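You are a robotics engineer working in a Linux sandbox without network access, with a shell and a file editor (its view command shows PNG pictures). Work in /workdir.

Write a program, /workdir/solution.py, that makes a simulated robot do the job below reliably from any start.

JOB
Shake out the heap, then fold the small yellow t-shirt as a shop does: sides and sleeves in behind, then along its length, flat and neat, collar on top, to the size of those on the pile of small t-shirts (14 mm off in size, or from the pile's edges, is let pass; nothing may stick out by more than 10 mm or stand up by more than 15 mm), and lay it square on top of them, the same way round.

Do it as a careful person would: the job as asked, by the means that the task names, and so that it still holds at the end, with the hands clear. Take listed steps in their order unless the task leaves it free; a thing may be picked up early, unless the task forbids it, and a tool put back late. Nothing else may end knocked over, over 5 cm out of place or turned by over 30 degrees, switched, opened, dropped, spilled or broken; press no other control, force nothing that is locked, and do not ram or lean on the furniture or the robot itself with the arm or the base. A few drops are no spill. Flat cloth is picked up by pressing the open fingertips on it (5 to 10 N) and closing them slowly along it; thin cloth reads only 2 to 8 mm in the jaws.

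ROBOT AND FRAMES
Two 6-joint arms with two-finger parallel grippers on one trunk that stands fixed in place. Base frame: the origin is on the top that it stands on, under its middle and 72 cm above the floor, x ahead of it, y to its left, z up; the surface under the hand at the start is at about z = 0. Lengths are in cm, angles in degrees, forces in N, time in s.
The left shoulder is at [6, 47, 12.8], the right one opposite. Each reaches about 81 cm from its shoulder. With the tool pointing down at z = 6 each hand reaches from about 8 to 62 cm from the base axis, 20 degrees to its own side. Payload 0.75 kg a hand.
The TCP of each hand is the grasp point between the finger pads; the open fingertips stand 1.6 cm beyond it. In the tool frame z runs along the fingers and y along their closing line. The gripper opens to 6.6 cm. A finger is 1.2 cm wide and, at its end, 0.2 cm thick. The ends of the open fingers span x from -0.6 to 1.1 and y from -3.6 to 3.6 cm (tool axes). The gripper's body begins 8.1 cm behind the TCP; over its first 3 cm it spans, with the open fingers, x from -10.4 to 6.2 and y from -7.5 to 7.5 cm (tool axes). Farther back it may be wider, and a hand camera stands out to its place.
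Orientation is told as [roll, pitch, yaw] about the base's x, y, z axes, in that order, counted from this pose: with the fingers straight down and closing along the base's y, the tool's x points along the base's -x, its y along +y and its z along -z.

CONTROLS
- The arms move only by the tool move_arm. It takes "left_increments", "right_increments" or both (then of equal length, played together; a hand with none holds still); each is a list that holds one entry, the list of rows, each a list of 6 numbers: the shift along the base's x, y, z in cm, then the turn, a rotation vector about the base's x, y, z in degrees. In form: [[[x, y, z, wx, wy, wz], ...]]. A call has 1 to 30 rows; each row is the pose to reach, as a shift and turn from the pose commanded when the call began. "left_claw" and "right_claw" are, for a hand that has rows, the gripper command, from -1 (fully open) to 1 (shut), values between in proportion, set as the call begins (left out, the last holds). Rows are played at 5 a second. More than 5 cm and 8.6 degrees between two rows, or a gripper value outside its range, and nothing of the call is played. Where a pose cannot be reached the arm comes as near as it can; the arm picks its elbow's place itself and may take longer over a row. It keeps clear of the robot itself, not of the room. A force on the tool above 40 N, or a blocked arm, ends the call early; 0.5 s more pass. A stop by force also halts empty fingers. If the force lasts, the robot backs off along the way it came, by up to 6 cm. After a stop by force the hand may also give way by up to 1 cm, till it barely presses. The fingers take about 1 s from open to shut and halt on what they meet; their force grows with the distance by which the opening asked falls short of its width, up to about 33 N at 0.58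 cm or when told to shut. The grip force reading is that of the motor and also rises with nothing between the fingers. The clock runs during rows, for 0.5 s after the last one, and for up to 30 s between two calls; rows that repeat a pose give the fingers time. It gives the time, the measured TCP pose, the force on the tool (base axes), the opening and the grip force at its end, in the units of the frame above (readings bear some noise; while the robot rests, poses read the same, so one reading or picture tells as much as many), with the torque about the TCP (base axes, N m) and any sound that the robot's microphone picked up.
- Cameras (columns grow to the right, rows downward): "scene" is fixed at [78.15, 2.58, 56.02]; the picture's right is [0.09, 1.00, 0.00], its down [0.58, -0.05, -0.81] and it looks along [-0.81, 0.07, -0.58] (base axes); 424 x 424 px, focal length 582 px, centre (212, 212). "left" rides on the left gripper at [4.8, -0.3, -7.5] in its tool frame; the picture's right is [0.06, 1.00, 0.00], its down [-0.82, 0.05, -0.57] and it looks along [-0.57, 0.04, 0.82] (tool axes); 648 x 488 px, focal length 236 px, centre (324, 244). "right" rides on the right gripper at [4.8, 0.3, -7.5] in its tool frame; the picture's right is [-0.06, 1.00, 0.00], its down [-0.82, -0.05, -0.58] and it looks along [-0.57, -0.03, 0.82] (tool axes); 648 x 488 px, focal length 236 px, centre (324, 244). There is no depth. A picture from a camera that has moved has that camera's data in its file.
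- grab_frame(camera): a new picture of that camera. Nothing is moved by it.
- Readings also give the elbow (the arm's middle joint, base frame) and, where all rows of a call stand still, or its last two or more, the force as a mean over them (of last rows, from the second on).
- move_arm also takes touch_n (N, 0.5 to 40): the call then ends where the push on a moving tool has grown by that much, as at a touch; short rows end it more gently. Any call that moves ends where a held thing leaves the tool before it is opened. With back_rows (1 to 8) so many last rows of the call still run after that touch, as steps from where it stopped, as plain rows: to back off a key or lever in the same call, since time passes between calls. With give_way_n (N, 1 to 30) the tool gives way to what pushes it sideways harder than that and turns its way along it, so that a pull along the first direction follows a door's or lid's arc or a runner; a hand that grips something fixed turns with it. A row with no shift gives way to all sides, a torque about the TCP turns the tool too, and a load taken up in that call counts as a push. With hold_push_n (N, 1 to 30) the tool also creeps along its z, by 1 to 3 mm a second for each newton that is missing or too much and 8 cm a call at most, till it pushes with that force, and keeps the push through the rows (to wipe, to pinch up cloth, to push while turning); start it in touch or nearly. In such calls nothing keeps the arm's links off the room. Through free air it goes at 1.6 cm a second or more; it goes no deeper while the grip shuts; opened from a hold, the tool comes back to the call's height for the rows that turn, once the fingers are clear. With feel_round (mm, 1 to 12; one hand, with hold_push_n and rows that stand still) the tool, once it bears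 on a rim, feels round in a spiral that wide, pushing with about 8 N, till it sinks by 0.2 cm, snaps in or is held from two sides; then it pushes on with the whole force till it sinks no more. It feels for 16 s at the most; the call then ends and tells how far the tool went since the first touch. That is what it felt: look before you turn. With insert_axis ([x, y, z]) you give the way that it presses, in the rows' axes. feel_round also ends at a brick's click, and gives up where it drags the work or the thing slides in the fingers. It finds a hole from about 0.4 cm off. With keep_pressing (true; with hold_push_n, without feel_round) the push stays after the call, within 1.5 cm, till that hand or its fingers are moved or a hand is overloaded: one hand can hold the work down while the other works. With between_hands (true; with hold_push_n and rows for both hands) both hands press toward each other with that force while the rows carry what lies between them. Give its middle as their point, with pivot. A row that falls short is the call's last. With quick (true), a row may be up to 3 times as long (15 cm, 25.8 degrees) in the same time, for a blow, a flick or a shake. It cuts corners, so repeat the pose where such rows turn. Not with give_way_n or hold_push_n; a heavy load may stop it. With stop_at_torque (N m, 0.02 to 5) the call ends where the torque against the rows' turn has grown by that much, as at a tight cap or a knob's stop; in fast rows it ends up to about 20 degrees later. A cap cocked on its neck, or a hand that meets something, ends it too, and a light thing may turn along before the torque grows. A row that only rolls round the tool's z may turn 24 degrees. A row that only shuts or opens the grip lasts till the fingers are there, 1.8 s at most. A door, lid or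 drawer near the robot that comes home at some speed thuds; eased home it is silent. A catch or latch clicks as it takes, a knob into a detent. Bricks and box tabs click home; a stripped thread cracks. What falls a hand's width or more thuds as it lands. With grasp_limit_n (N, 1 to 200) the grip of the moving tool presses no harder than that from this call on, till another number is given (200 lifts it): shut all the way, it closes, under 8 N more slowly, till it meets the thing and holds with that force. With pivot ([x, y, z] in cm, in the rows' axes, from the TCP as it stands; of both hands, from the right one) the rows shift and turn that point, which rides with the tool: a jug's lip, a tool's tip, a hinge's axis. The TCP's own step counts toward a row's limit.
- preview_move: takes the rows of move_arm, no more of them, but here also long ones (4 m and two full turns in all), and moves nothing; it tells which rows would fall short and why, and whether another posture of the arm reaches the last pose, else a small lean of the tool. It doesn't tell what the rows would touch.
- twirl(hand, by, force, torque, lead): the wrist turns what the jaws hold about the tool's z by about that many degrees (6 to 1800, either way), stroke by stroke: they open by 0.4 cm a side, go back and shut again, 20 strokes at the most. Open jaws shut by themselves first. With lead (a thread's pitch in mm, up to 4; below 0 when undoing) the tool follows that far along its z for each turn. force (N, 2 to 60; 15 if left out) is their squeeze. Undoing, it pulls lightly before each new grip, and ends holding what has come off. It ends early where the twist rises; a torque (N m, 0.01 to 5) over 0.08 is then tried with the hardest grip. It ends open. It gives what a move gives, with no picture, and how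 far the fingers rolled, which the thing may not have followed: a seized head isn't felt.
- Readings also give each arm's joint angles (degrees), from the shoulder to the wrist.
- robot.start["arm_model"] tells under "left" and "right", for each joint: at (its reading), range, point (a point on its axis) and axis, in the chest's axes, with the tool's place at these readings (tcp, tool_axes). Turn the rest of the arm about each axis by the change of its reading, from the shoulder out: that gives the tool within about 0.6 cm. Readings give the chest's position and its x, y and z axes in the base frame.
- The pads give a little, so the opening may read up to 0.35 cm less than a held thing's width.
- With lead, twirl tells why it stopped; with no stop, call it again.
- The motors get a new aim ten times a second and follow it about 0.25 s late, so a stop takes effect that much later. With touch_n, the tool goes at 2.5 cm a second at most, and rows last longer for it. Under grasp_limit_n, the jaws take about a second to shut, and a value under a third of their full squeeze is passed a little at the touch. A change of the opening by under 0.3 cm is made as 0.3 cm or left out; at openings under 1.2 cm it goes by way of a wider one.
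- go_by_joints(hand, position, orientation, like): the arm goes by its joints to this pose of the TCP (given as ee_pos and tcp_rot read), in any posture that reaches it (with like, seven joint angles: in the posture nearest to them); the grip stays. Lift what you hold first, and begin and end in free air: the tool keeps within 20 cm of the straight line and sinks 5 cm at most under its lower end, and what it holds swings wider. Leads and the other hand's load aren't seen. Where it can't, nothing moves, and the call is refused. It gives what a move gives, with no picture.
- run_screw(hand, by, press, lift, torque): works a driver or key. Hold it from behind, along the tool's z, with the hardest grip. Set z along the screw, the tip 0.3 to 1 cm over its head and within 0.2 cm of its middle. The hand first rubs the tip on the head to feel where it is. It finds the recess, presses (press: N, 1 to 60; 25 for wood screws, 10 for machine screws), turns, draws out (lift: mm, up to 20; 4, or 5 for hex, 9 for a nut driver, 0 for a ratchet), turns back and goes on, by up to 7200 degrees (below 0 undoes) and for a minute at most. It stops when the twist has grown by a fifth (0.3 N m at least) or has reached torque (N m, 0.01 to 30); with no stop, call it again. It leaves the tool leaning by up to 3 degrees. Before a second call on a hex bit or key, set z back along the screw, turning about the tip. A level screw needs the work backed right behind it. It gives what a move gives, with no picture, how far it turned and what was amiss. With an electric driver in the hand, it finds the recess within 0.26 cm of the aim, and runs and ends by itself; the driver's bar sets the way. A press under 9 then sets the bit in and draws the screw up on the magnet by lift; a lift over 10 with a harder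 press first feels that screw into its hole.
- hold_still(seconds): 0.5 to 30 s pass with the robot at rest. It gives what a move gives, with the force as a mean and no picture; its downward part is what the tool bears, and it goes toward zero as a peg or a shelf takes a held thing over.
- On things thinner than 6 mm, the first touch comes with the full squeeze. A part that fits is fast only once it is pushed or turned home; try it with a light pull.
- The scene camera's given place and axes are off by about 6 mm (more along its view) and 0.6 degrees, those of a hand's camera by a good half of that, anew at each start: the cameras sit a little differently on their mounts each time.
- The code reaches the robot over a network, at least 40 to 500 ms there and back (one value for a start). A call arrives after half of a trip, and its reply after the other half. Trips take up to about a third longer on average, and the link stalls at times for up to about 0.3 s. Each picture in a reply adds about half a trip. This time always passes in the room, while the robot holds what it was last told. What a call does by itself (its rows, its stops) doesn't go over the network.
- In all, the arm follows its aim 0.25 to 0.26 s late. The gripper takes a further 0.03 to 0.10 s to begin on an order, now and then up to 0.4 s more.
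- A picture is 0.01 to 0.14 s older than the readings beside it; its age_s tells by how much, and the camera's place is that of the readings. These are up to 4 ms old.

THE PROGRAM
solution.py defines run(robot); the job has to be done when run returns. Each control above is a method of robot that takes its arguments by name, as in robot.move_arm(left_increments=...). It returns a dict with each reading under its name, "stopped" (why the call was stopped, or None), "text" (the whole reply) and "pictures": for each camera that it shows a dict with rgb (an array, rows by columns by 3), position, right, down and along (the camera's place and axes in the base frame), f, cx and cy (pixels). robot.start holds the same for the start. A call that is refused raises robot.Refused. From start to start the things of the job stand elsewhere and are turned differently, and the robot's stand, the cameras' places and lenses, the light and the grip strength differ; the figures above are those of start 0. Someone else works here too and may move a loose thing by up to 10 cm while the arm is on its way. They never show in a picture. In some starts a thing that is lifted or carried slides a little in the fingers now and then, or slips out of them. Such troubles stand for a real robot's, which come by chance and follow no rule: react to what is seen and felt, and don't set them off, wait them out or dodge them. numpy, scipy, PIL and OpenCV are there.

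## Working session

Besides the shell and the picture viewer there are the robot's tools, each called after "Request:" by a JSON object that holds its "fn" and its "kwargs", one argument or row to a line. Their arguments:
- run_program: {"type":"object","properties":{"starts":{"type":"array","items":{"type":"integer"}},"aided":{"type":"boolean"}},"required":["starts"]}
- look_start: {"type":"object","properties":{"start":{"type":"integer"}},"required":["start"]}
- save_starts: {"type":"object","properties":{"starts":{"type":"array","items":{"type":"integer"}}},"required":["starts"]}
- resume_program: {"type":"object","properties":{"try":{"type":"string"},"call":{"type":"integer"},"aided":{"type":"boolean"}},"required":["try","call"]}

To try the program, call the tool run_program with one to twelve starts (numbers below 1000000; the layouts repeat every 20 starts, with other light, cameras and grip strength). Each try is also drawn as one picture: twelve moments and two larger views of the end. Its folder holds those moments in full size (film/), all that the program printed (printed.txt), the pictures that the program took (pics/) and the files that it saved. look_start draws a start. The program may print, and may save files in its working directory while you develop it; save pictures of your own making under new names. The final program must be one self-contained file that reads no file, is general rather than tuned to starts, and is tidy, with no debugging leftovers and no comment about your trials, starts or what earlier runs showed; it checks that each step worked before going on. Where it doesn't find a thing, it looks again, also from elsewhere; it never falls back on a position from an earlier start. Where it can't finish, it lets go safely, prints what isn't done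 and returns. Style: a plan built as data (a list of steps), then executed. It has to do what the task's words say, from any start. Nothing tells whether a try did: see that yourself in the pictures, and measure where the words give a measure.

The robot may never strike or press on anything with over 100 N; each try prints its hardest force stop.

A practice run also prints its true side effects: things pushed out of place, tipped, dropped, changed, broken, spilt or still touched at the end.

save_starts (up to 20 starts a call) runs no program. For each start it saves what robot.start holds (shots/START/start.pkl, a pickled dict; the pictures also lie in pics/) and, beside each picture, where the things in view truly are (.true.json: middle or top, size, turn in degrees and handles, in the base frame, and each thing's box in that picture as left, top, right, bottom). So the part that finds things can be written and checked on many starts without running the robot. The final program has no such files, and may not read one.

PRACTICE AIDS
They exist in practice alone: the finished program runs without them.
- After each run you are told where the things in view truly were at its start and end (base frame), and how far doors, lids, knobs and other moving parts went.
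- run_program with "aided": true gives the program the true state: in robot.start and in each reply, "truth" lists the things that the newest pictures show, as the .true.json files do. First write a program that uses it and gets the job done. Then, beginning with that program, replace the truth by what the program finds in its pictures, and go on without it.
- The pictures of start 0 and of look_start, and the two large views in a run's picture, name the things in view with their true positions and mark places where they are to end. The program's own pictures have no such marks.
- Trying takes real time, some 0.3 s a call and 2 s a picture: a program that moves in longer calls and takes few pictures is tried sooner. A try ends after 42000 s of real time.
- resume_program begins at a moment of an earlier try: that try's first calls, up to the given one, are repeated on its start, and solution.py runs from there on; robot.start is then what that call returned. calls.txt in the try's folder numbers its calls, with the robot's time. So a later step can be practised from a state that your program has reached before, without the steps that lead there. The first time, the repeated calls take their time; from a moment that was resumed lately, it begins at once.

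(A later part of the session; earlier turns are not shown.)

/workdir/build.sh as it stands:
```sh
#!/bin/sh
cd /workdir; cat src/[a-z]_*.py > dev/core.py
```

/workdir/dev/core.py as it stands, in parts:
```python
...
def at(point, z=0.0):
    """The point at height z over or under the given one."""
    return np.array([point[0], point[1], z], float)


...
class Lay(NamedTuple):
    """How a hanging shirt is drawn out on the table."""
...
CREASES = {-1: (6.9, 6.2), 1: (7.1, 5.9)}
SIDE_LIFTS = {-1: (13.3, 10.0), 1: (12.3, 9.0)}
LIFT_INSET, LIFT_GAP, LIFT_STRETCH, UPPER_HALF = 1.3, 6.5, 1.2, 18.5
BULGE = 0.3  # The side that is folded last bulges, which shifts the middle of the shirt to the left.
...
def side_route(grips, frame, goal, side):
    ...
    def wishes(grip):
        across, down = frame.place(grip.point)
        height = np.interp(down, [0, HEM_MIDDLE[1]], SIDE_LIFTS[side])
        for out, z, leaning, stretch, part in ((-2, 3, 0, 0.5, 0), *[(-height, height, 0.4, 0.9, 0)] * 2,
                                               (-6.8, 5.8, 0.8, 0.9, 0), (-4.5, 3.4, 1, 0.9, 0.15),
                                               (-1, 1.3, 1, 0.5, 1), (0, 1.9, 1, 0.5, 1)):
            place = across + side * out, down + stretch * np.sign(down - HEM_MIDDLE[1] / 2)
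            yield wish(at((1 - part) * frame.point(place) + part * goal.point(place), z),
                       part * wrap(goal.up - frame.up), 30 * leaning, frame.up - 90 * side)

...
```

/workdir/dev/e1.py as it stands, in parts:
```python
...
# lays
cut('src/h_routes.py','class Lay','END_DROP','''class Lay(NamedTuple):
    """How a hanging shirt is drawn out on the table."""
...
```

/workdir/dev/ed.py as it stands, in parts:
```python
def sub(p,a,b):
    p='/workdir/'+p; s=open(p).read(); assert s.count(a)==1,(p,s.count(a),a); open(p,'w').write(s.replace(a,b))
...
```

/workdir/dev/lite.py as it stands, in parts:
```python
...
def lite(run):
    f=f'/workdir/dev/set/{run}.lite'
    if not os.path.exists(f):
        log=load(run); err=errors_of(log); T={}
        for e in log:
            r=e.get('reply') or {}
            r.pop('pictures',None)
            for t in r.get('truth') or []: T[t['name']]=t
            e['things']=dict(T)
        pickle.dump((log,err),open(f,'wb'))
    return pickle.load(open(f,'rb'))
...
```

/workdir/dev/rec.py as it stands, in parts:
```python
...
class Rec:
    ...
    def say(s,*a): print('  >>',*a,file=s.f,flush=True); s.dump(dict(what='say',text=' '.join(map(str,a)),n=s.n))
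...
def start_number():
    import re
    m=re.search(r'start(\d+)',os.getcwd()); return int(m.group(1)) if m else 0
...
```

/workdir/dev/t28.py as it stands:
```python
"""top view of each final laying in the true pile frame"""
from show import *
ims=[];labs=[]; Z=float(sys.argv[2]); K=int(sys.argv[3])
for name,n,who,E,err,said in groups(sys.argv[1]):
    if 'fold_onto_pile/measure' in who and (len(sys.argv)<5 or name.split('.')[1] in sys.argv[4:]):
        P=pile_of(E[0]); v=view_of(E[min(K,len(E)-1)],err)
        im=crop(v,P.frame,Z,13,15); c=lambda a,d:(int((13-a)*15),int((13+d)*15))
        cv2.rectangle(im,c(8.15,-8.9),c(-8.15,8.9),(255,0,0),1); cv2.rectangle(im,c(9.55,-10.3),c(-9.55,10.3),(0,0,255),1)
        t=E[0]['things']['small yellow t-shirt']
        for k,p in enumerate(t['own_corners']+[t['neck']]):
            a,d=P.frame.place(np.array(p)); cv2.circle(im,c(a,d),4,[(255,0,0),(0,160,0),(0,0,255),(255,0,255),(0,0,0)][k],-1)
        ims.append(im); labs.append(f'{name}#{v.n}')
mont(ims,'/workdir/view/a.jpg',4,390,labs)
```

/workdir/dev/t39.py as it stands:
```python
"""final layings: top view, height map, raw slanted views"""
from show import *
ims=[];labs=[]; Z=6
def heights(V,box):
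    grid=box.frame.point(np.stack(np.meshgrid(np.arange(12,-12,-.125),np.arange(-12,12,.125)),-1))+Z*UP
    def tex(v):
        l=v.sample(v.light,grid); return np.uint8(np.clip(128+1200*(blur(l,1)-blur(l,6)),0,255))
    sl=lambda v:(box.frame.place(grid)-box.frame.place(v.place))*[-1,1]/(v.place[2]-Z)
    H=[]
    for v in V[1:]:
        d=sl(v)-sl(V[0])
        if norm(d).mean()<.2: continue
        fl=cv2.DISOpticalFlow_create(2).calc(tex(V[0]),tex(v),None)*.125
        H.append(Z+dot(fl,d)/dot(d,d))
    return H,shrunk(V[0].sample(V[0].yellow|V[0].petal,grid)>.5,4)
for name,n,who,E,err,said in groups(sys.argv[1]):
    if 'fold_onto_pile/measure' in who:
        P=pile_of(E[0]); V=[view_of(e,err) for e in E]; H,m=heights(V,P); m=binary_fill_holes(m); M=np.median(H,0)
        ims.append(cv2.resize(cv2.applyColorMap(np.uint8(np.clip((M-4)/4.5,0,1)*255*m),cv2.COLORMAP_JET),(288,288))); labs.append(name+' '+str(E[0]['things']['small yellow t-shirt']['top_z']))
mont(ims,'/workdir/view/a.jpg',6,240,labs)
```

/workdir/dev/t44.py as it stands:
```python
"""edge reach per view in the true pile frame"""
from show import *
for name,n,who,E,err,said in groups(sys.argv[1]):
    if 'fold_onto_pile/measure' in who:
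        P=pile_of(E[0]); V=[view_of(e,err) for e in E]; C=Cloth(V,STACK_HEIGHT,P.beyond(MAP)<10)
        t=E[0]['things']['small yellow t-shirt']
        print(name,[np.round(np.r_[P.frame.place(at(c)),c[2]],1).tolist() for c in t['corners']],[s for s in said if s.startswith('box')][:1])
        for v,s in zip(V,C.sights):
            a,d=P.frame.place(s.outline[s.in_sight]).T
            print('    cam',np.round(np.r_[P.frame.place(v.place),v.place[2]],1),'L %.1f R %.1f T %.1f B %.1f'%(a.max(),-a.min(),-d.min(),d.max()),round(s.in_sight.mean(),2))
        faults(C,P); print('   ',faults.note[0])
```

```bash
cd /workdir/dev; cat > /tmp/e.py <<'EOF'
import sys; sys.path.insert(0,'/workdir/dev')
from ed import *
sub('src/h_routes.py','SIDE_LIFTS = {-1: (13.3, 10.0), 1: (12.3, 9.0)}','SIDE_LIFTS = {-1: (13.0, 9.3), 1: (11.7, 8.3)}')
sub('src/h_routes.py','(-6.8, 5.8, 0.8, 0.9, 0)','(-6.8, 6.3, 0.8, 0.9, 0)')
sub('src/h_routes.py','(0, 1.9, 1, 0.5, 1)','(0, 1.4, 1, 0.5, 1)')
sub('src/h_routes.py','1.3, 6.5, 1.2, 18.5','1.3, 6.5, 1.4, 18.5')
EOF
python3 /tmp/e.py; sed -i 's#fold_onto_pile/measure#pat_flat/measure#' t28.py t39.py t44.py; grep -l 'fold_onto_pile/measure' *.py
cat > /workdir/solution.py <<'EOF'
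import sys; sys.path.insert(0,'/workdir/dev')
import core, time, traceback, itertools
from core import *
from rec import Rec, start_number
STARTS=[120,123,124,126,127,132,133,134,121,122,125,129]
def run(robot):
    R=Rec(robot,limit=105); n=start_number(); k=STARTS.index(n) if n in STARTS else n%12
    core.LIFT_INSET,core.LIFT_STRETCH=[(0.7,1.4),(1.3,1.4),(0.7,2.2),(1.3,2.2)][k%4]
    if 4<=k<8: core.SIDEWAYS=Lay(at((27,-5.5),2.5),-90,21.5,25,(3,2.0))
    R.say('variant',core.LIFT_INSET,core.LIFT_STRETCH,'B' if 4<=k<8 else 'A'); core.MOST_LAYINGS=1
    try: core.run(R)
    except TimeoutError: R.say('timeout')
    except Exception: R.say('crash',traceback.format_exc())
EOF
time ./dry.sh 120 121 127 122
```

```text
t23.py
t27.py
t34.py
== 120 variant 0.7 1.4 A;facing None [30.  6.  0.] 90;facing None [30.  0.  0.] 90;did hem;facing False [30.  6.  0.] 90;did swap;did hem;folded -1;folded 1;push right [ 31. -14.] 13 risk 0.68;pinched [0.4, 0.4] {'left': (np.float64(-77.94346313970026), 20),;folded length 0.0 34.7 14.1;push right [ 29.  -26.8] -22 risk 0.68;
== 121 variant 0.7 1.4 A;facing None [30.  6.  0.] 110;facing None [36.  0.  0.] 90;did hem;facing False [30.  6.  0.] 110;did swap;did hem;folded -1;folded 1;push right [ 31. -15.] 13 risk 0.27;pinched [0.4, 0.4] {'left': (np.float64(-77.69706551177644), 20),;folded length 0.0 34.8 13.9;push right [ 27.6 -42.1] -17 risk 0.28;
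== 127 variant 0.7 1.4 B;facing None [24.  6.  0.] 110;facing None [30.  6.  0.] 110;did hem;facing True [24.  6.  0.] 110;did hem;folded -1;folded 1;push right [ 30. -16.] 18 risk 1.2;pinched [0.4, 0.4] {'left': (np.float64(-77.83522549270434), 20),;folded length 0.2 34.7 14.0;push right [ 25.7 -41.2] 18 risk 1.2;
== 122 variant 1.3 1.4 A;facing None [30.  6.  0.] 90;facing None [30. 12.  0.] 90;did hem;facing True [30.  6.  0.] 90;did hem;folded -1;folded 1;push right [ 30. -17.] 20 risk 0.38;pinched [0.4, 0.4] {'left': (np.float64(-77.3405264203306), 20), ;folded length -0.0 34.7 14.0;push right [ 33.8 -41.1] 15 risk 0.39;
Not done: the folded shirt is 24 mm off in size and is 33 mm off the pile's edge
120 t 196 off [ 2.1 -1.4  2. ]
Not done: the folded shirt is 24 mm off in size and is 30 mm off the pile's edge
121 t 200 off [ 2.3 -1.2  2. ]
Not done: the folded shirt is 24 mm off in size and is 27 mm off the pile's edge
127 t 179 off [2.6 0.5 2. ]
Not done: the folded shirt is 24 mm off in size and is 31 mm off the pile's edge
122 t 180 off [2.5 0.3 2. ]
real	0m22.247s
user	0m40.281s
sys	0m1.417s
```

```bash
cd /workdir; cat solution.py; ./build.sh; grep -n 'SIDE_LIFTS =\|LIFT_INSET,' dev/core.py; ls runs | tail -3; df -h /workdir | tail -1
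```

```text
import sys; sys.path.insert(0,'/workdir/dev')
import core, time, traceback, itertools
from core import *
from rec import Rec, start_number
STARTS=[120,123,124,126,127,132,133,134,121,122,125,129]
def run(robot):
    R=Rec(robot,limit=105); n=start_number(); k=STARTS.index(n) if n in STARTS else n%12
    core.LIFT_INSET,core.LIFT_STRETCH=[(0.7,1.4),(1.3,1.4),(0.7,2.2),(1.3,2.2)][k%4]
    if 4<=k<8: core.SIDEWAYS=Lay(at((27,-5.5),2.5),-90,21.5,25,(3,2.0))
    R.say('variant',core.LIFT_INSET,core.LIFT_STRETCH,'B' if 4<=k<8 else 'A'); core.MOST_LAYINGS=1
    try: core.run(R)
    except TimeoutError: R.say('timeout')
    except Exception: R.say('crash',traceback.format_exc())
1107:SIDE_LIFTS = {-1: (13.0, 9.3), 1: (11.7, 8.3)}
1108:LIFT_INSET, LIFT_GAP, LIFT_STRETCH, UPPER_HALF = 1.3, 6.5, 1.4, 18.5
1447:                 for across in (left - LIFT_INSET, right + LIFT_INSET)]
015_start115
015_start116
015_start119
/dev/vda        252G   13G   69G  16% /
```

Request:
{"fn": "run_program", "kwargs": {
  "starts": [120,123,124,126,127,132,133,134,121,122,125,129],
  "aided": true
}}

```text
start 120: the program ran to its end; ended at 225 s after 144 calls; force stops 0; side effects: none; picture: runs/016_start120/film.png
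truly, at the start (base frame, cm): small yellow t-shirt middle [35.6, 7.1, 2.1], its own corners (two of the hem, then the upper outer ends) [[42.1, -0.5, 0.2], [41.7, 4.7, 2.2], [45.3, 14.6, 0.3], [25.8, 5.3, 0.1]], the middle of its top edge [40.3, 14.9, 0.8], 26% lying open; folded white t-shirt middle [29.0, -26.8, 3.0], turned -112.0 degrees; folded pink t-shirt middle [29.2, -27.2, 1.0], turned -113.0 degrees
truly, at the end (base frame, cm): small yellow t-shirt middle [26.3, -25.7, 5.2], its own corners (two of the hem, then the upper outer ends) [[34.1, -23.5, 4.7], [29.7, -30.7, 4.8], [32.6, -26.7, 4.4], [32.2, -25.0, 5.3]], the middle of its top edge [34.6, -30.1, 4.3], 31% lying open; folded white t-shirt middle [27.3, -25.4, 3.0], turned -112.0 degrees; folded pink t-shirt middle [27.5, -25.5, 1.0], turned -112.0 degrees; top towel arm middle [71.7, 31.3, 35.0], turned to 12.0 degrees (shut 0.0, open 122.0)
truly, parts that move: lowest towel arm turns from 0 (shut) to 122 (open) degrees: 42 at the start, 42 to 42 on the way, 42 at the end; top towel arm turns from 0 (shut) to 122 (open) degrees: 12 at the start, 12 to 12 on the way, 12 at the end
Not done: the folded shirt is 15 mm off in size and is 19 mm off the pile's edge and sticks out by 13 mm

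start 123: the program ran to its end; ended at 254 s after 144 calls; force stops 0; side effects: none; picture: runs/016_start123/film.png
truly, at the start (base frame, cm): small yellow t-shirt middle [35.6, 7.0, 2.1], its own corners (two of the hem, then the upper outer ends) [[40.4, -1.7, 0.2], [41.1, 3.5, 2.2], [46.6, 12.5, 0.3], [25.6, 7.3, 0.1]], the middle of its top edge [41.7, 13.8, 0.8], 27% lying open; folded white t-shirt middle [28.0, -32.2, 3.0], turned -97.0 degrees; folded pink t-shirt middle [28.3, -32.5, 1.0], turned -99.0 degrees; glass cloth middle [74.2, 21.5, 16.1], its own corners [[80.5, 31.3, 5.9], [66.7, 13.7, 5.7], [67.9, 12.6, 6.0], [82.0, 29.5, 6.0]], 13% lying open; lowest towel arm middle [76.5, 24.4, 26.0], turned to 42.0 degrees (shut 0.0, open 122.0)
truly, at the end (base frame, cm): small yellow t-shirt middle [27.0, -30.7, 5.3], its own corners (two of the hem, then the upper outer ends) [[33.8, -26.4, 4.5], [32.2, -32.5, 4.8], [30.7, -30.3, 4.5], [32.6, -29.2, 4.5]], the middle of its top edge [36.0, -32.8, 4.1], 30% lying open; folded white t-shirt middle [27.2, -30.8, 3.0], turned -100.0 degrees; folded pink t-shirt middle [27.6, -30.8, 1.0], turned -99.0 degrees
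truly, parts that move: lowest towel arm turns from 0 (shut) to 122 (open) degrees: 42 at the start, 42 to 42 on the way, 42 at the end; top towel arm turns from 0 (shut) to 122 (open) degrees: 12 at the start, 12 to 12 on the way, 12 at the end
The shirt lies folded on the pile.

start 124: the program ran to its end; ended at 227 s after 144 calls; force stops 0; side effects: none; picture: runs/016_start124/film.png
truly, at the start (base frame, cm): small yellow t-shirt middle [40.7, 2.1, 2.1], its own corners (two of the hem, then the upper outer ends) [[49.9, -1.6, 0.2], [47.2, 2.8, 2.2], [45.9, 13.3, 0.3], [32.8, -3.9, 0.1]], the middle of its top edge [41.2, 11.3, 0.8], 26% lying open; folded white t-shirt middle [27.2, -47.7, 3.0], turned -84.0 degrees; folded pink t-shirt middle [27.5, -47.9, 1.0], turned -85.0 degrees
truly, at the end (base frame, cm): small yellow t-shirt middle [27.4, -46.3, 5.2], its own corners (two of the hem, then the upper outer ends) [[32.3, -42.0, 4.8], [33.5, -52.1, 4.9], [33.1, -49.7, 5.1], [33.0, -43.0, 4.2]], the middle of its top edge [37.3, -44.5, 3.4], 34% lying open
Not done: the folded shirt is 32 mm off in size and is 21 mm off the pile's edge and sticks out by 12 mm

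start 126: the program ran to its end; ended at 220 s after 149 calls; force stops 0; side effects: nieta tee is still touched; picture: runs/016_start126/film.png
truly, at the start (base frame, cm): small yellow t-shirt middle [35.8, 7.2, 2.1], its own corners (two of the hem, then the upper outer ends) [[45.7, 6.8, 0.2], [41.7, 10.0, 2.2], [36.9, 19.5, 0.3], [30.3, -1.1, 0.1]], the middle of its top edge [33.2, 16.0, 0.8], 26% lying open; folded white t-shirt middle [30.0, -31.6, 3.0], turned -59.0 degrees; folded pink t-shirt middle [30.4, -31.6, 1.0], turned -60.0 degrees; glass cloth middle [74.2, 21.5, 16.1], its own corners [[80.5, 31.3, 5.9], [66.7, 13.7, 5.7], [67.9, 12.6, 6.0], [82.0, 29.5, 6.0]], 13% lying open; lowest towel arm middle [76.5, 24.4, 26.0], turned to 42.0 degrees (shut 0.0, open 122.0)
truly, at the end (base frame, cm): small yellow t-shirt middle [24.6, -1.7, 0.7], its own corners (two of the hem, then the upper outer ends) [[40.5, 8.0, 0.3], [23.3, 10.4, 0.2], [5.3, -2.7, 1.2], [40.0, -7.3, 1.7]], the middle of its top edge [18.8, -9.0, 1.6], 75% lying open
truly, parts that move: lowest towel arm turns from 0 (shut) to 122 (open) degrees: 42 at the start, 42 to 42 on the way, 42 at the end; top towel arm turns from 0 (shut) to 122 (open) degrees: 12 at the start, 12 to 12 on the way, 12 at the end
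Could not fold the other side and its sleeve in behind: the shirt does not lie flat with its sides in

start 127: the program ran to its end; ended at 192 s after 120 calls; force stops 0; side effects: nieta tee is still touched; picture: runs/016_start127/film.png
truly, at the start (base frame, cm): small yellow t-shirt middle [35.6, 7.0, 2.1], its own corners (two of the hem, then the upper outer ends) [[40.2, -1.8, 0.2], [41.0, 3.4, 2.2], [46.7, 12.2, 0.3], [25.6, 7.5, 0.1]], the middle of its top edge [41.8, 13.7, 0.8], 27% lying open; folded white t-shirt middle [25.7, -41.2, 3.0], turned -72.0 degrees; folded pink t-shirt middle [26.1, -41.4, 1.0], turned -74.0 degrees; glass cloth middle [74.2, 21.5, 16.1], its own corners [[80.5, 31.3, 5.9], [66.7, 13.7, 5.7], [67.9, 12.6, 6.0], [82.0, 29.5, 6.0]], 13% lying open
truly, at the end (base frame, cm): small yellow t-shirt middle [30.4, 3.9, 0.5], its own corners (two of the hem, then the upper outer ends) [[10.5, 13.2, 1.1], [15.7, -8.0, 1.9], [43.1, -11.3, 1.7], [36.0, 23.9, 0.3]], the middle of its top edge [45.5, 5.6, 0.2], 93% lying open; folded white t-shirt middle [25.7, -41.2, 3.0], turned -72.0 degrees; folded pink t-shirt middle [26.1, -41.4, 1.0], turned -74.0 degrees; glass cloth middle [74.2, 21.5, 16.1], its own corners [[80.5, 31.3, 5.9], [66.7, 13.7, 5.7], [67.9, 12.6, 6.0], [82.0, 29.5, 6.0]], 13% lying open
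truly, parts that move: lowest towel arm turns from 0 (shut) to 122 (open) degrees: 42 at the start, 42 to 42 on the way, 42 at the end; top towel arm turns from 0 (shut) to 122 (open) degrees: 12 at the start, 12 to 12 on the way, 12 at the end
Could not shake the shirt out and lay it face up: stopped in row 6 (left hand): the held thing left the tool; the commanded pose is now the measured one

start 132: the program ran to its end; ended at 264 s after 144 calls; force stops 0; side effects: none; picture: runs/016_start132/film.png
truly, at the start (base frame, cm): small yellow t-shirt middle [35.7, 7.5, 2.1], its own corners (two of the hem, then the upper outer ends) [[40.8, 16.0, 0.2], [36.0, 14.0, 2.2], [25.5, 14.3, 0.3], [40.5, -1.2, 0.1]], the middle of its top edge [26.7, 9.4, 0.8], 27% lying open; folded white t-shirt middle [29.1, -32.9, 3.0], turned -71.0 degrees; folded pink t-shirt middle [29.5, -33.1, 1.0], turned -72.0 degrees
truly, at the end (base frame, cm): small yellow t-shirt middle [29.7, -32.2, 5.4], its own corners (two of the hem, then the upper outer ends) [[34.4, -26.2, 4.6], [35.1, -31.7, 4.9], [33.9, -30.0, 4.2], [33.0, -30.9, 5.8]], the middle of its top edge [38.7, -29.2, 4.1], 30% lying open; folded white t-shirt middle [29.7, -31.4, 3.0], turned -71.0 degrees; folded pink t-shirt middle [30.1, -30.6, 1.0], turned -72.0 degrees
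truly, parts that move: lowest towel arm turns from 0 (shut) to 122 (open) degrees: 42 at the start, 42 to 42 on the way, 42 at the end; top towel arm turns from 0 (shut) to 122 (open) degrees: 12 at the start, 12 to 12 on the way, 12 at the end
The shirt lies folded on the pile.

start 133: the program ran to its end; ended at 237 s after 144 calls; force stops 0; side effects: none; picture: runs/016_start133/film.png
truly, at the start (base frame, cm): small yellow t-shirt middle [35.5, 7.0, 2.1], its own corners (two of the hem, then the upper outer ends) [[38.2, -2.5, 0.2], [40.1, 2.3, 2.2], [47.5, 9.8, 0.3], [25.9, 9.6, 0.1]], the middle of its top edge [43.0, 12.2, 0.8], 27% lying open; folded white t-shirt middle [36.2, -42.6, 3.0], turned -97.0 degrees; folded pink t-shirt middle [36.5, -42.9, 1.0], turned -98.0 degrees
truly, at the end (base frame, cm): small yellow t-shirt middle [35.1, -41.5, 5.3], its own corners (two of the hem, then the upper outer ends) [[41.9, -36.7, 4.6], [39.3, -47.2, 4.4], [41.0, -42.2, 4.9], [41.2, -40.8, 4.1]], the middle of its top edge [44.0, -44.4, 4.2], 32% lying open; top towel arm middle [71.7, 31.3, 35.0], turned to 12.0 degrees (shut 0.0, open 122.0); folded white t-shirt middle [35.7, -41.1, 3.0], turned -103.0 degrees
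truly, parts that move: lowest towel arm turns from 0 (shut) to 122 (open) degrees: 42 at the start, 42 to 42 on the way, 42 at the end; top towel arm turns from 0 (shut) to 122 (open) degrees: 12 at the start, 12 to 12 on the way, 12 at the end
Not done: the folded shirt is 34 mm off in size and is 22 mm off the pile's edge and sticks out by 24 mm

start 134: the program ran to its end; ended at 266 s after 144 calls; force stops 0; side effects: none; picture: runs/016_start134/film.png
truly, at the start (base frame, cm): small yellow t-shirt middle [35.6, 7.1, 2.1], its own corners (two of the hem, then the upper outer ends) [[42.0, -0.6, 0.2], [41.7, 4.6, 2.2], [45.5, 14.4, 0.3], [25.8, 5.5, 0.1]], the middle of its top edge [40.4, 14.8, 0.8], 27% lying open; glass cloth middle [74.2, 21.5, 16.1], its own corners [[80.5, 31.3, 5.9], [66.7, 13.7, 5.7], [67.9, 12.6, 6.0], [82.0, 29.5, 6.0]], 13% lying open; lowest towel arm middle [76.5, 24.4, 26.0], turned to 42.0 degrees (shut 0.0, open 122.0); folded white t-shirt middle [36.5, -41.6, 3.0], turned -73.0 degrees
truly, at the end (base frame, cm): small yellow t-shirt middle [34.8, -40.5, 5.3], its own corners (two of the hem, then the upper outer ends) [[39.5, -34.7, 4.6], [40.6, -41.7, 4.8], [37.7, -37.2, 4.6], [38.3, -39.1, 5.0]], the middle of its top edge [44.0, -39.1, 4.2], 31% lying open; folded white t-shirt middle [35.6, -40.0, 3.0], turned -80.0 degrees; top towel arm middle [71.7, 31.3, 35.0], turned to 12.0 degrees (shut 0.0, open 122.0)
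truly, parts that move: lowest towel arm turns from 0 (shut) to 122 (open) degrees: 42 at the start, 42 to 42 on the way, 42 at the end; top towel arm turns from 0 (shut) to 122 (open) degrees: 12 at the start, 12 to 12 on the way, 12 at the end; second towel arm turns from 0 (shut) to 122 (open) degrees: 77 at the start, 77 to 77 on the way, 77 at the end
The shirt lies folded on the pile.

start 121: the program ran to its end; ended at 261 s after 139 calls; force stops 0; side effects: nieta pile was pushed out of place; picture: runs/016_start121/film.png
truly, at the start (base frame, cm): small yellow t-shirt middle [35.6, 7.6, 2.1], its own corners (two of the hem, then the upper outer ends) [[36.0, 17.5, 0.2], [32.7, 13.5, 2.2], [23.3, 8.7, 0.3], [43.9, 2.1, 0.1]], the middle of its top edge [26.8, 5.0, 0.8], 26% lying open; folded white t-shirt middle [27.6, -42.1, 3.0], turned -107.0 degrees; folded pink t-shirt middle [27.8, -42.4, 1.0], turned -108.0 degrees; top towel arm middle [71.7, 31.3, 35.0], turned to 12.0 degrees (shut 0.0, open 122.0); glass cloth middle [74.2, 21.5, 16.1], its own corners [[80.5, 31.3, 5.9], [66.7, 13.7, 5.7], [67.9, 12.6, 6.0], [82.0, 29.5, 6.0]], 13% lying open; lowest towel arm middle [76.5, 24.4, 26.0], turned to 42.0 degrees (shut 0.0, open 122.0)
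truly, at the end (base frame, cm): small yellow t-shirt middle [29.6, -18.4, 5.3], its own corners (two of the hem, then the upper outer ends) [[33.4, -12.8, 4.8], [35.3, -19.9, 4.5], [35.0, -17.1, 4.4], [32.7, -15.7, 4.2]], the middle of its top edge [38.5, -14.6, 4.1], 31% lying open; folded white t-shirt middle [30.2, -18.0, 3.0], turned -69.0 degrees; folded pink t-shirt middle [30.3, -18.1, 1.0], turned -70.0 degrees; top towel arm middle [71.7, 31.3, 35.0], turned to 12.0 degrees (shut 0.0, open 122.0)
truly, parts that move: top towel arm turns from 0 (shut) to 122 (open) degrees: 12 at the start, 12 to 12 on the way, 12 at the end; lowest towel arm turns from 0 (shut) to 122 (open) degrees: 42 at the start, 42 to 42 on the way, 42 at the end; second towel arm turns from 0 (shut) to 122 (open) degrees: 77 at the start, 77 to 77 on the way, 77 at the end

start 122: the program ran to its end; ended at 215 s after 132 calls; force stops 0; side effects: none; picture: runs/016_start122/film.png
truly, at the start (base frame, cm): small yellow t-shirt middle [35.2, 7.4, 2.1], its own corners (two of the hem, then the upper outer ends) [[25.3, 8.2, 0.2], [29.2, 4.8, 2.2], [33.6, -4.8, 0.3], [41.0, 15.5, 0.1]], the middle of its top edge [37.5, -1.5, 0.8], 26% lying open; top towel arm middle [71.7, 31.3, 35.0], turned to 12.0 degrees (shut 0.0, open 122.0); glass cloth middle [74.2, 21.5, 16.1], its own corners [[80.5, 31.3, 5.9], [66.7, 13.7, 5.7], [67.9, 12.6, 6.0], [82.0, 29.5, 6.0]], 13% lying open; folded white t-shirt middle [33.8, -41.1, 3.0], turned -75.0 degrees; lowest towel arm middle [76.5, 24.4, 26.0], turned to 42.0 degrees (shut 0.0, open 122.0); folded pink t-shirt middle [34.1, -41.3, 1.0], turned -77.0 degrees
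truly, at the end (base frame, cm): small yellow t-shirt middle [33.0, -39.4, 5.4], its own corners (two of the hem, then the upper outer ends) [[39.2, -35.8, 4.8], [39.5, -43.3, 4.2], [39.3, -39.6, 4.5], [36.9, -38.0, 4.3]], the middle of its top edge [42.7, -36.9, 4.2], 31% lying open; folded white t-shirt middle [34.0, -39.4, 3.0], turned -80.0 degrees; top towel arm middle [71.7, 31.3, 35.0], turned to 12.0 degrees (shut 0.0, open 122.0)
truly, parts that move: top towel arm turns from 0 (shut) to 122 (open) degrees: 12 at the start, 12 to 12 on the way, 12 at the end; lowest towel arm turns from 0 (shut) to 122 (open) degrees: 42 at the start, 42 to 42 on the way, 42 at the end; second towel arm turns from 0 (shut) to 122 (open) degrees: 77 at the start, 77 to 77 on the way, 77 at the end
Not done: the folded shirt is 20 mm off in size and sticks out by 18 mm

start 125: the program ran to its end; ended at 263 s after 139 calls; force stops 0; side effects: none; picture: runs/016_start125/film.png
truly, at the start (base frame, cm): small yellow t-shirt middle [35.2, 7.4, 2.1], its own corners (two of the hem, then the upper outer ends) [[25.3, 8.2, 0.2], [29.2, 4.8, 2.2], [33.6, -4.8, 0.3], [41.0, 15.5, 0.1]], the middle of its top edge [37.4, -1.5, 0.8], 26% lying open; folded white t-shirt middle [28.9, -29.0, 3.0], turned -58.0 degrees; folded pink t-shirt middle [29.3, -29.1, 1.0], turned -59.0 degrees; glass cloth middle [74.2, 21.5, 16.1], its own corners [[80.5, 31.3, 5.9], [66.7, 13.7, 5.7], [67.9, 12.6, 6.0], [82.0, 29.5, 6.0]], 13% lying open; lowest towel arm middle [76.5, 24.4, 26.0], turned to 42.0 degrees (shut 0.0, open 122.0)
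truly, at the end (base frame, cm): small yellow t-shirt middle [29.9, -27.8, 5.2], its own corners (two of the hem, then the upper outer ends) [[31.5, -19.5, 5.1], [36.2, -29.1, 4.8], [34.6, -26.2, 4.7], [34.6, -23.1, 4.3]], the middle of its top edge [39.0, -24.0, 3.9], 33% lying open; folded white t-shirt middle [30.2, -27.2, 3.0], turned -60.0 degrees; folded pink t-shirt middle [30.5, -26.5, 1.0], turned -63.0 degrees; top towel arm middle [71.7, 31.3, 35.0], turned to 12.0 degrees (shut 0.0, open 122.0)
truly, parts that move: lowest towel arm turns from 0 (shut) to 122 (open) degrees: 42 at the start, 42 to 42 on the way, 42 at the end; top towel arm turns from 0 (shut) to 122 (open) degrees: 12 at the start, 12 to 12 on the way, 12 at the end
Not done: the folded shirt is 22 mm off in size and is 15 mm off the pile's edge and sticks out by 20 mm

start 129: the program ran to its end; ended at 204 s after 132 calls; force stops 0; side effects: none; picture: runs/016_start129/film.png
truly, at the start (base frame, cm): small yellow t-shirt middle [35.2, 7.3, 2.1], its own corners (two of the hem, then the upper outer ends) [[25.3, 6.5, 0.2], [29.7, 3.8, 2.2], [35.7, -4.9, 0.3], [39.5, 16.3, 0.1]], the middle of its top edge [38.9, -1.0, 0.8], 27% lying open; folded white t-shirt middle [31.1, -24.8, 3.0], turned -127.0 degrees; folded pink t-shirt middle [31.2, -25.2, 1.0], turned -128.0 degrees; glass cloth middle [74.2, 21.5, 16.1], its own corners [[80.5, 31.3, 5.9], [66.7, 13.7, 5.7], [67.9, 12.6, 6.0], [82.0, 29.5, 6.0]], 13% lying open; lowest towel arm middle [76.5, 24.4, 26.0], turned to 42.0 degrees (shut 0.0, open 122.0)
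truly, at the end (base frame, cm): small yellow t-shirt middle [29.8, -24.3, 5.3], its own corners (two of the hem, then the upper outer ends) [[37.2, -22.5, 4.9], [33.2, -29.5, 4.5], [35.2, -26.7, 4.5], [35.6, -24.6, 5.3]], the middle of its top edge [37.8, -29.3, 4.4], 33% lying open; folded white t-shirt middle [30.5, -24.7, 3.0], turned -121.0 degrees; folded pink t-shirt middle [30.8, -24.7, 1.0], turned -120.0 degrees; top towel arm middle [71.7, 31.3, 35.0], turned to 12.0 degrees (shut 0.0, open 122.0)
truly, parts that move: lowest towel arm turns from 0 (shut) to 122 (open) degrees: 42 at the start, 42 to 42 on the way, 42 at the end; second towel arm turns from 0 (shut) to 122 (open) degrees: 77 at the start, 77 to 77 on the way, 77 at the end; top towel arm turns from 0 (shut) to 122 (open) degrees: 12 at the start, 12 to 12 on the way, 12 at the end
Not done: the folded shirt is 25 mm off in size and is 18 mm off the pile's edge and sticks out by 13 mm
```

```bash
cd /workdir/dev; export OMP_NUM_THREADS=1; python3 mk.py 016; python3 t28.py 016 5.5 0; for d in ../runs/016_*; do echo "== $d $(grep -o 'real=[0-9]*' $d/trace.txt | tail -1)"; grep '>>' $d/trace.txt | grep 'variant\|did\|setback\|timeout\|crash' | cut -c6-60 | tr '\n' ';'; echo; grep '>> \(edges\|box\|laid\|pinched\)' $d/trace.txt | sed 's/{.*}//' | cut -c6-200; done
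```

```text
016_start120 23 [(86, 'fetch_pile/slide_pile/go', 'folded white', np.float64(10.6)), (128, 'return_pile/slide_pile/go', 'folded white', np.float64(9.6))]
016_start121 22 [(101, 'fetch_pile/slide_pile/go', 'folded white', np.float64(22.9)), (108, 'fetch_pile/slide_pile/go', 'folded white', np.float64(3.2))]
016_start122 21 [(74, 'fetch_pile/slide_pile/go', 'folded white', np.float64(23.0)), (116, 'return_pile/slide_pile/go', 'folded white', np.float64(21.4))]
016_start123 23 [(86, 'fetch_pile/slide_pile/go', 'folded white', np.float64(13.6)), (128, 'return_pile/slide_pile/go', 'folded white', np.float64(12.1))]
016_start124 23 [(86, 'fetch_pile/slide_pile/go', 'folded white', np.float64(29.0)), (128, 'return_pile/slide_pile/go', 'folded white', np.float64(27.6))]
016_start125 21 [(74, 'fetch_pile/slide_pile/go', 'folded white', np.float64(10.4)), (81, 'fetch_pile/slide_pile/go', 'folded white', np.float64(3.2)), (123, 'return_pile/slide_pile/go', 'folded white', np.float64(9.7))]
016_start126 26 []
016_start127 19 []
016_start129 21 [(74, 'fetch_pile/slide_pile/go', 'folded white', np.float64(8.9)), (116, 'return_pile/slide_pile/go', 'folded white', np.float64(8.9))]
016_start132 23 [(86, 'fetch_pile/slide_pile/go', 'folded white', np.float64(14.4)), (128, 'return_pile/slide_pile/go', 'folded white', np.float64(12.9))]
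016_start133 23 [(86, 'fetch_pile/slide_pile/go', 'folded white', np.float64(25.5)), (128, 'return_pile/slide_pile/go', 'folded white', np.float64(23.9))]
016_start134 23 [(86, 'fetch_pile/slide_pile/go', 'folded white', np.float64(25.3)), (128, 'return_pile/slide_pile/go', 'folded white', np.float64(23.5))]
== ../runs/016_start120 real=5358
variant 0.7 1.4 A;did (ends) 36;did swap;did hem;
edges [45.4  6.7  0. ] 13 0.93 0.83 [[-8.0, -7.5, -7.3, -7.0, -7.2], [14.7, 16.7, 16.7, 12.7, 12.5]] 2.4
edges [45.1  8.4  0. ] 15 0.97 0.87 [[-7.5, -7.4, -7.5, -7.4, -7.3], [7.7, 7.6, 7.2, 7.4, 7.9]] 2.7
pinched [0.47, 0.68]  12.4
laid [([-0.2, 0.1, -0.5], 0.47), ([-0.3, -0.0, -0.2], 0.68)]
laid [([-0.0, 0.1, 0.7], 0.47), ([-0.0, 0.1, 0.7], 0.68)]
laid [([-0.1, -0.1, 0.3], 0.43), ([0.2, -0.1, 0.2], 0.68)]
box [[-0.5, 2.1, 0.8, 0.3], [-1.3, 0.9, 0.5, -0.4]] [1.6 2.1 1.4 0.6] [6.2 6.8] 1 top 7.0 ['is 16 mm off in size', "is 21 mm off the pile's edge", 'sticks out by 14 mm']
box [[-0.5, 1.9, 0.8, 0.7], [-1.1, 0.6, 0.5, -0.1]] [1.5 1.9 1.3 0.6] [6.2 6.8] 0 top 7.0 ['is 15 mm off in size', "is 19 mm off the pile's edge", 'sticks out by 13 mm']
== ../runs/016_start121 real=6306
variant 0.7 1.4 A;did (ends) 29.9;did (ends) 36;did (ends) 36;did hem;timeout;
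edges [45.7  6.2  0. ] 12 0.97 0.82 [[-7.3, -7.5, -7.5, -7.6, -7.7], [16.0, 17.4, 17.3, 13.0, 12.9]] 3.0
edges [45.2  8.   0. ] 16 0.97 0.9 [[-7.7, -7.3, -7.3, -7.5, -7.5], [7.6, 7.5, 7.2, 7.3, 7.7]] 2.6
pinched [0.63, 0.67]  12.0
laid [([0.0, 0.1, -0.3], 0.61), ([-0.1, 0.1, -0.3], 0.65)]
laid [([-0.3, 0.4, 0.6], 0.61), ([-0.3, 0.1, 0.7], 0.65)]
laid [([0.1, 0.1, 0.2], 0.55), ([0.2, -0.1, 0.2], 0.65)]
== ../runs/016_start122 real=5100
variant 1.3 1.4 A;did (ends) 36;did hem;
edges [46.7  6.   0. ] 11 0.95 0.85 [[-7.4, -7.4, -7.2, -7.1, -7.2], [16.5, 17.7, 16.7, 12.7, 12.5]] 2.8
edges [46.2  7.3  0. ] 13 0.98 0.9 [[-7.6, -7.7, -7.6, -7.4, -7.3], [8.1, 8.0, 7.5, 7.2, 7.2]] 3.3
pinched [0.74, 0.42]  12.2
laid [([0.1, 0.1, -0.7], 0.74), ([-0.2, 0.1, 0.0], 0.42)]
laid [([-0.2, 0.2, 0.7], 0.74), ([-0.1, -0.4, 0.6], 0.42)]
laid [([0.0, 0.1, 0.1], 0.74), ([0.2, -0.1, 0.2], 0.42)]
box [[1.2, 1.2, 0.5, 0.8], [0.2, -0.5, 0.3, 0.1]] [2.4 1.2 1.9 0.7] [6.7 7.4] 4 top 7.4 ['is 24 mm off in size', 'sticks out by 19 mm']
box [[0.8, 1.3, 0.7, 0.6], [0.0, -0.4, 0.3, 0.1]] [2.  1.3 1.8 0.6] [6.8 7.4] 1 top 7.4 ['is 20 mm off in size', 'sticks out by 18 mm']
== ../runs/016_start123 real=5702
variant 1.3 1.4 A;did (ends) 36;did swap;did hem;
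edges [46.1  6.7  0. ] 13 0.92 0.8 [[-7.5, -7.2, -7.1, -7.2, -7.2], [14.9, 16.3, 16.2, 12.7, 12.7]] 2.9
edges [45.4  8.2  0. ] 15 0.95 0.86 [[-7.4, -7.4, -7.4, -7.3, -7.4], [7.8, 7.6, 7.1, 7.5, 7.6]] 3.0
pinched [0.65, 0.62]  10.9
laid [([-0.1, 0.0, -0.2], 0.65), ([-0.4, 0.1, 0.1], 0.62)]
laid [([-0.3, 0.3, 0.7], 0.65), ([-0.2, -0.0, 0.8], 0.62)]
laid [([0.2, -0.1, 0.0], 0.65), ([0.0, -0.2, 0.1], 0.59)]
box [[0.6, 0.7, 0.3, 0.6], [-0.6, 0.0, 0.1, -0.0]] [1.3 0.7 1.3 0.6] [6.5 7.1] -1 top 7.1 ['sticks out by 13 mm']
box [[0.4, 0.7, 0.5, 0.7], [-0.4, 0.0, 0.1, -0.0]] [1.2 0.7 0.9 0.6] [6.5 7.1] -1 top 7.1 []
== ../runs/016_start124 real=5475
variant 0.7 2.2 A;did (ends) 36;did swap;did hem;
edges [47.2  6.5  0. ] 10 0.95 0.82 [[-8.0, -7.4, -7.5, -7.3, -7.3], [14.8, 17.2, 17.2, 13.0, 12.7]] 3.1
edges [46.8  7.8  0. ] 12 0.99 0.82 [[-9.1, -8.7, -8.2, -7.4, -7.4], [8.3, 8.1, 7.6, 7.3, 7.4]] 2.8
pinched [0.4, 0.32]  14.2
laid [([-0.2, -0.0, -0.5], 0.38), ([-0.1, 0.0, 0.1], 0.32)]
laid [([-0.1, 0.2, 0.5], 0.38), ([-0.3, 0.0, 0.9], 0.3)]
laid [([-0.0, 0.1, -0.2], 0.38), ([-0.0, 0.3, 0.1], 0.3)]
box [[1.4, 2.2, 0.3, 1.0], [0.6, 1.2, -0.1, 0.4]] [3.6 2.2 1.1 1. ] [6.1 7.1] 2 top 7.4 ['is 36 mm off in size', "is 22 mm off the pile's edge", 'sticks out by 11 mm']
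box [[1.1, 2.1, 0.2, 2.0], [0.2, 1.0, -0.2, 1.3]] [3.2 2.1 1.2 0.9] [6.1 7. ] 0 top 7.3 ['is 32 mm off in size', "is 21 mm off the pile's edge", 'sticks out by 12 mm']
== ../runs/016_start125 real=5495
variant 0.7 2.2 A;did (ends) 36;did hem;
edges [45.8  6.1  0. ] 12 0.95 0.81 [[-7.6, -7.3, -7.3, -7.4, -8.4], [16.0, 17.3, 16.9, 12.9, 12.9]] 2.8
edges [45.2  7.9  0. ] 16 0.97 0.78 [[-7.9, -7.8, -7.7, -7.6, -7.8], [8.0, 7.9, 7.8, 8.2, 8.8]] 3.1
pinched [0.64, 0.7]  13.8
laid [([0.1, 0.1, -0.3], 0.62), ([-0.2, 0.1, 0.2], 0.7)]
laid [([-0.2, 0.1, 0.6], 0.62), ([-0.2, -0.4, 0.5], 0.67)]
laid [([-0.0, 0.0, -0.2], 0.62), ([0.1, 0.0, 0.2], 0.67)]
box [[1.1, 0.8, 0.2, 0.7], [-0.4, 0.6, 0.0, 0.3]] [2.  1.1 1.4 0.8] [6.2 7. ] 1 top 7.2 ['is 20 mm off in size', 'sticks out by 14 mm']
box [[1.5, 0.7, 0.2, 1.1], [-0.5, 0.5, 0.0, 0.4]] [2.2 1.5 2.  0.8] [6.2 7. ] 1 top 7.2 ['is 22 mm off in size', "is 15 mm off the pile's edge", 'sticks out by 20 mm']
== ../runs/016_start126 real=6159
variant 1.3 2.2 A;did (ends) 36;did swap;did hem;setback fold the  the shirt does not lie flat with its ;did hem;did (ends) 36;did (ends) 32.9;did swap;timeout;
edges [46.2  6.5  0. ] 12 0.96 0.88 [[-7.5, -7.4, -7.4, -7.4, -7.1], [17.3, 18.5, 17.5, 12.8, 12.5]] 2.4
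edges [45.6  8.8  0. ] 15 0.97 0.78 [[-7.5, -7.6, -7.6, -7.6, -7.2], [9.3, 11.3, 11.2, 7.2, 7.0]] 2.5
== ../runs/016_start127 real=5708
variant 0.7 1.4 B;did (ends) 36;setback shake the stopped in row 6 (left hand): the hel;did (ends) 36;did (ends) 36;did (ends) 36;did swap;did hem;timeout;
== ../runs/016_start129 real=5067
variant 1.3 2.2 A;did (ends) 36;did hem;
edges [45.8  6.7  0. ] 12 0.94 0.82 [[-7.6, -7.5, -7.3, -7.2, -7.1], [15.1, 16.6, 16.6, 12.8, 12.6]] 2.5
edges [45.1  8.   0. ] 14 0.98 0.84 [[-8.1, -7.9, -7.7, -7.6, -8.1], [7.9, 7.9, 7.6, 7.4, 7.5]] 2.9
pinched [0.7, 0.67]  11.5
laid [([-0.1, 0.1, -0.2], 0.7), ([-0.3, 0.1, -0.1], 0.67)]
laid [([-0.1, 0.2, 0.0], 0.7), ([-0.2, -0.2, 0.9], 0.63)]
laid [([0.0, 0.3, 0.7], 0.67), ([-0.0, 0.0, 0.3], 0.63)]
box [[1.0, 1.7, 0.7, 0.8], [-0.0, 0.5, 0.4, -0.3]] [2.7 1.7 1.5 0.6] [6.1 6.7] 3 top 7.1 ['is 27 mm off in size', "is 17 mm off the pile's edge", 'sticks out by 15 mm']
box [[0.6, 1.8, 0.6, 0.9], [-0.1, 0.5, 0.3, 0.1]] [2.5 1.8 1.3 0.8] [6.2 6.9] 1 top 7.2 ['is 25 mm off in size', "is 18 mm off the pile's edge", 'sticks out by 13 mm']
== ../runs/016_start132 real=6060
variant 1.3 1.4 B;did (ends) 36;did swap;did hem;
edges [46.2  6.7  0. ] 14 0.9 0.77 [[-7.5, -7.4, -7.3, -7.1, -7.0], [14.9, 14.9, 12.8, 12.7, 12.6]] 2.3
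edges [45.7  8.6  0. ] 16 0.97 0.9 [[-7.6, -7.5, -7.5, -7.4, -7.6], [7.7, 7.5, 7.4, 7.2, 7.2]] 2.6
pinched [0.66, 0.69]  11.2
laid [([0.1, -0.1, -0.6], 0.66), ([-0.4, 0.1, -0.1], 0.69)]
laid [([-0.3, 0.0, 0.7], 0.63), ([-0.3, -0.3, 0.6], 0.69)]
laid [([0.3, 0.2, 0.1], 0.63), ([0.4, 0.1, 0.3], 0.69)]
box [[-0.2, 1.1, 0.0, 1.0], [-1.2, 0.3, -0.3, 0.2]] [1.  1.2 1.  0.8] [6.8 7.6] 0 top 7.5 []
box [[-0.4, 1.1, -0.0, 0.9], [-1.1, 0.2, -0.3, 0.2]] [0.9 1.1 0.8 0.8] [6.8 7.6] -1 top 7.4 []
== ../runs/016_start133 real=5287
variant 0.7 2.2 B;did (ends) 36;did swap;did hem;
edges [46.3  6.   0. ] 11 0.99 0.83 [[-7.6, -7.7, -7.6, -7.5, -7.5], [19.2, 20.8, 18.0, 13.4, 13.1]] 2.1
edges [45.8  7.1  0. ] 14 0.99 0.85 [[-7.8, -7.8, -7.7, -7.6, -7.4], [8.1, 7.7, 7.6, 7.7, 8.1]] 2.9
pinched [0.42, 0.72]  13.4
laid [([-0.1, 0.1, -0.3], 0.42), ([-0.2, 0.2, 0.1], 0.72)]
laid [([-0.2, 0.1, 0.7], 0.42), ([-0.2, -0.2, 0.7], 0.72)]
laid [([-0.1, 0.1, -0.2], 0.42), ([-0.1, -0.0, 0.1], 0.72)]
box [[1.6, 2.3, 0.4, 0.8], [-0.7, 1.1, 0.1, 0.0]] [3.9 2.3 2.5 0.7] [6.4 7.1] -3 top 7.3 ['is 39 mm off in size', "is 23 mm off the pile's edge", 'sticks out by 25 mm']
box [[1.2, 2.2, 0.6, 1.0], [-0.8, 1.0, 0.2, 0.1]] [3.4 2.2 2.4 0.8] [6.3 7.1] -4 top 7.4 ['is 34 mm off in size', "is 22 mm off the pile's edge", 'sticks out by 24 mm']
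== ../runs/016_start134 real=6210
variant 1.3 2.2 B;did (ends) 36;did swap;did hem;
edges [46.2  6.7  0. ] 12 0.95 0.85 [[-7.3, -7.3, -7.3, -7.1, -7.1], [18.2, 20.0, 17.4, 12.6, 12.4]] 2.4
edges [45.4  8.1  0. ] 14 0.98 0.88 [[-7.9, -7.8, -7.6, -7.3, -7.3], [8.4, 7.9, 7.4, 7.2, 7.1]] 2.7
pinched [0.63, 0.61]  12.1
laid [([-0.1, -0.2, -0.4], 0.63), ([-0.5, 0.3, 0.0], 0.61)]
laid [([-0.1, 0.2, 0.7], 0.63), ([-0.1, -0.1, 0.6], 0.61)]
laid [([0.1, -0.0, 0.3], 0.63), ([0.2, -0.4, 0.2], 0.61)]
box [[1.3, 0.1, 0.6, 0.8], [-0.2, -0.2, 0.3, -0.2]] [1.4 1.3 1.1 0.6] [6.4 7. ] 3 top 7.4 ['sticks out by 11 mm']
box [[0.8, 0.2, 0.9, 0.4], [-0.3, -0.0, 0.6, -0.4]] [1.3 0.9 0.9 0.5] [6.5 7. ] 2 top 7.4 []
```

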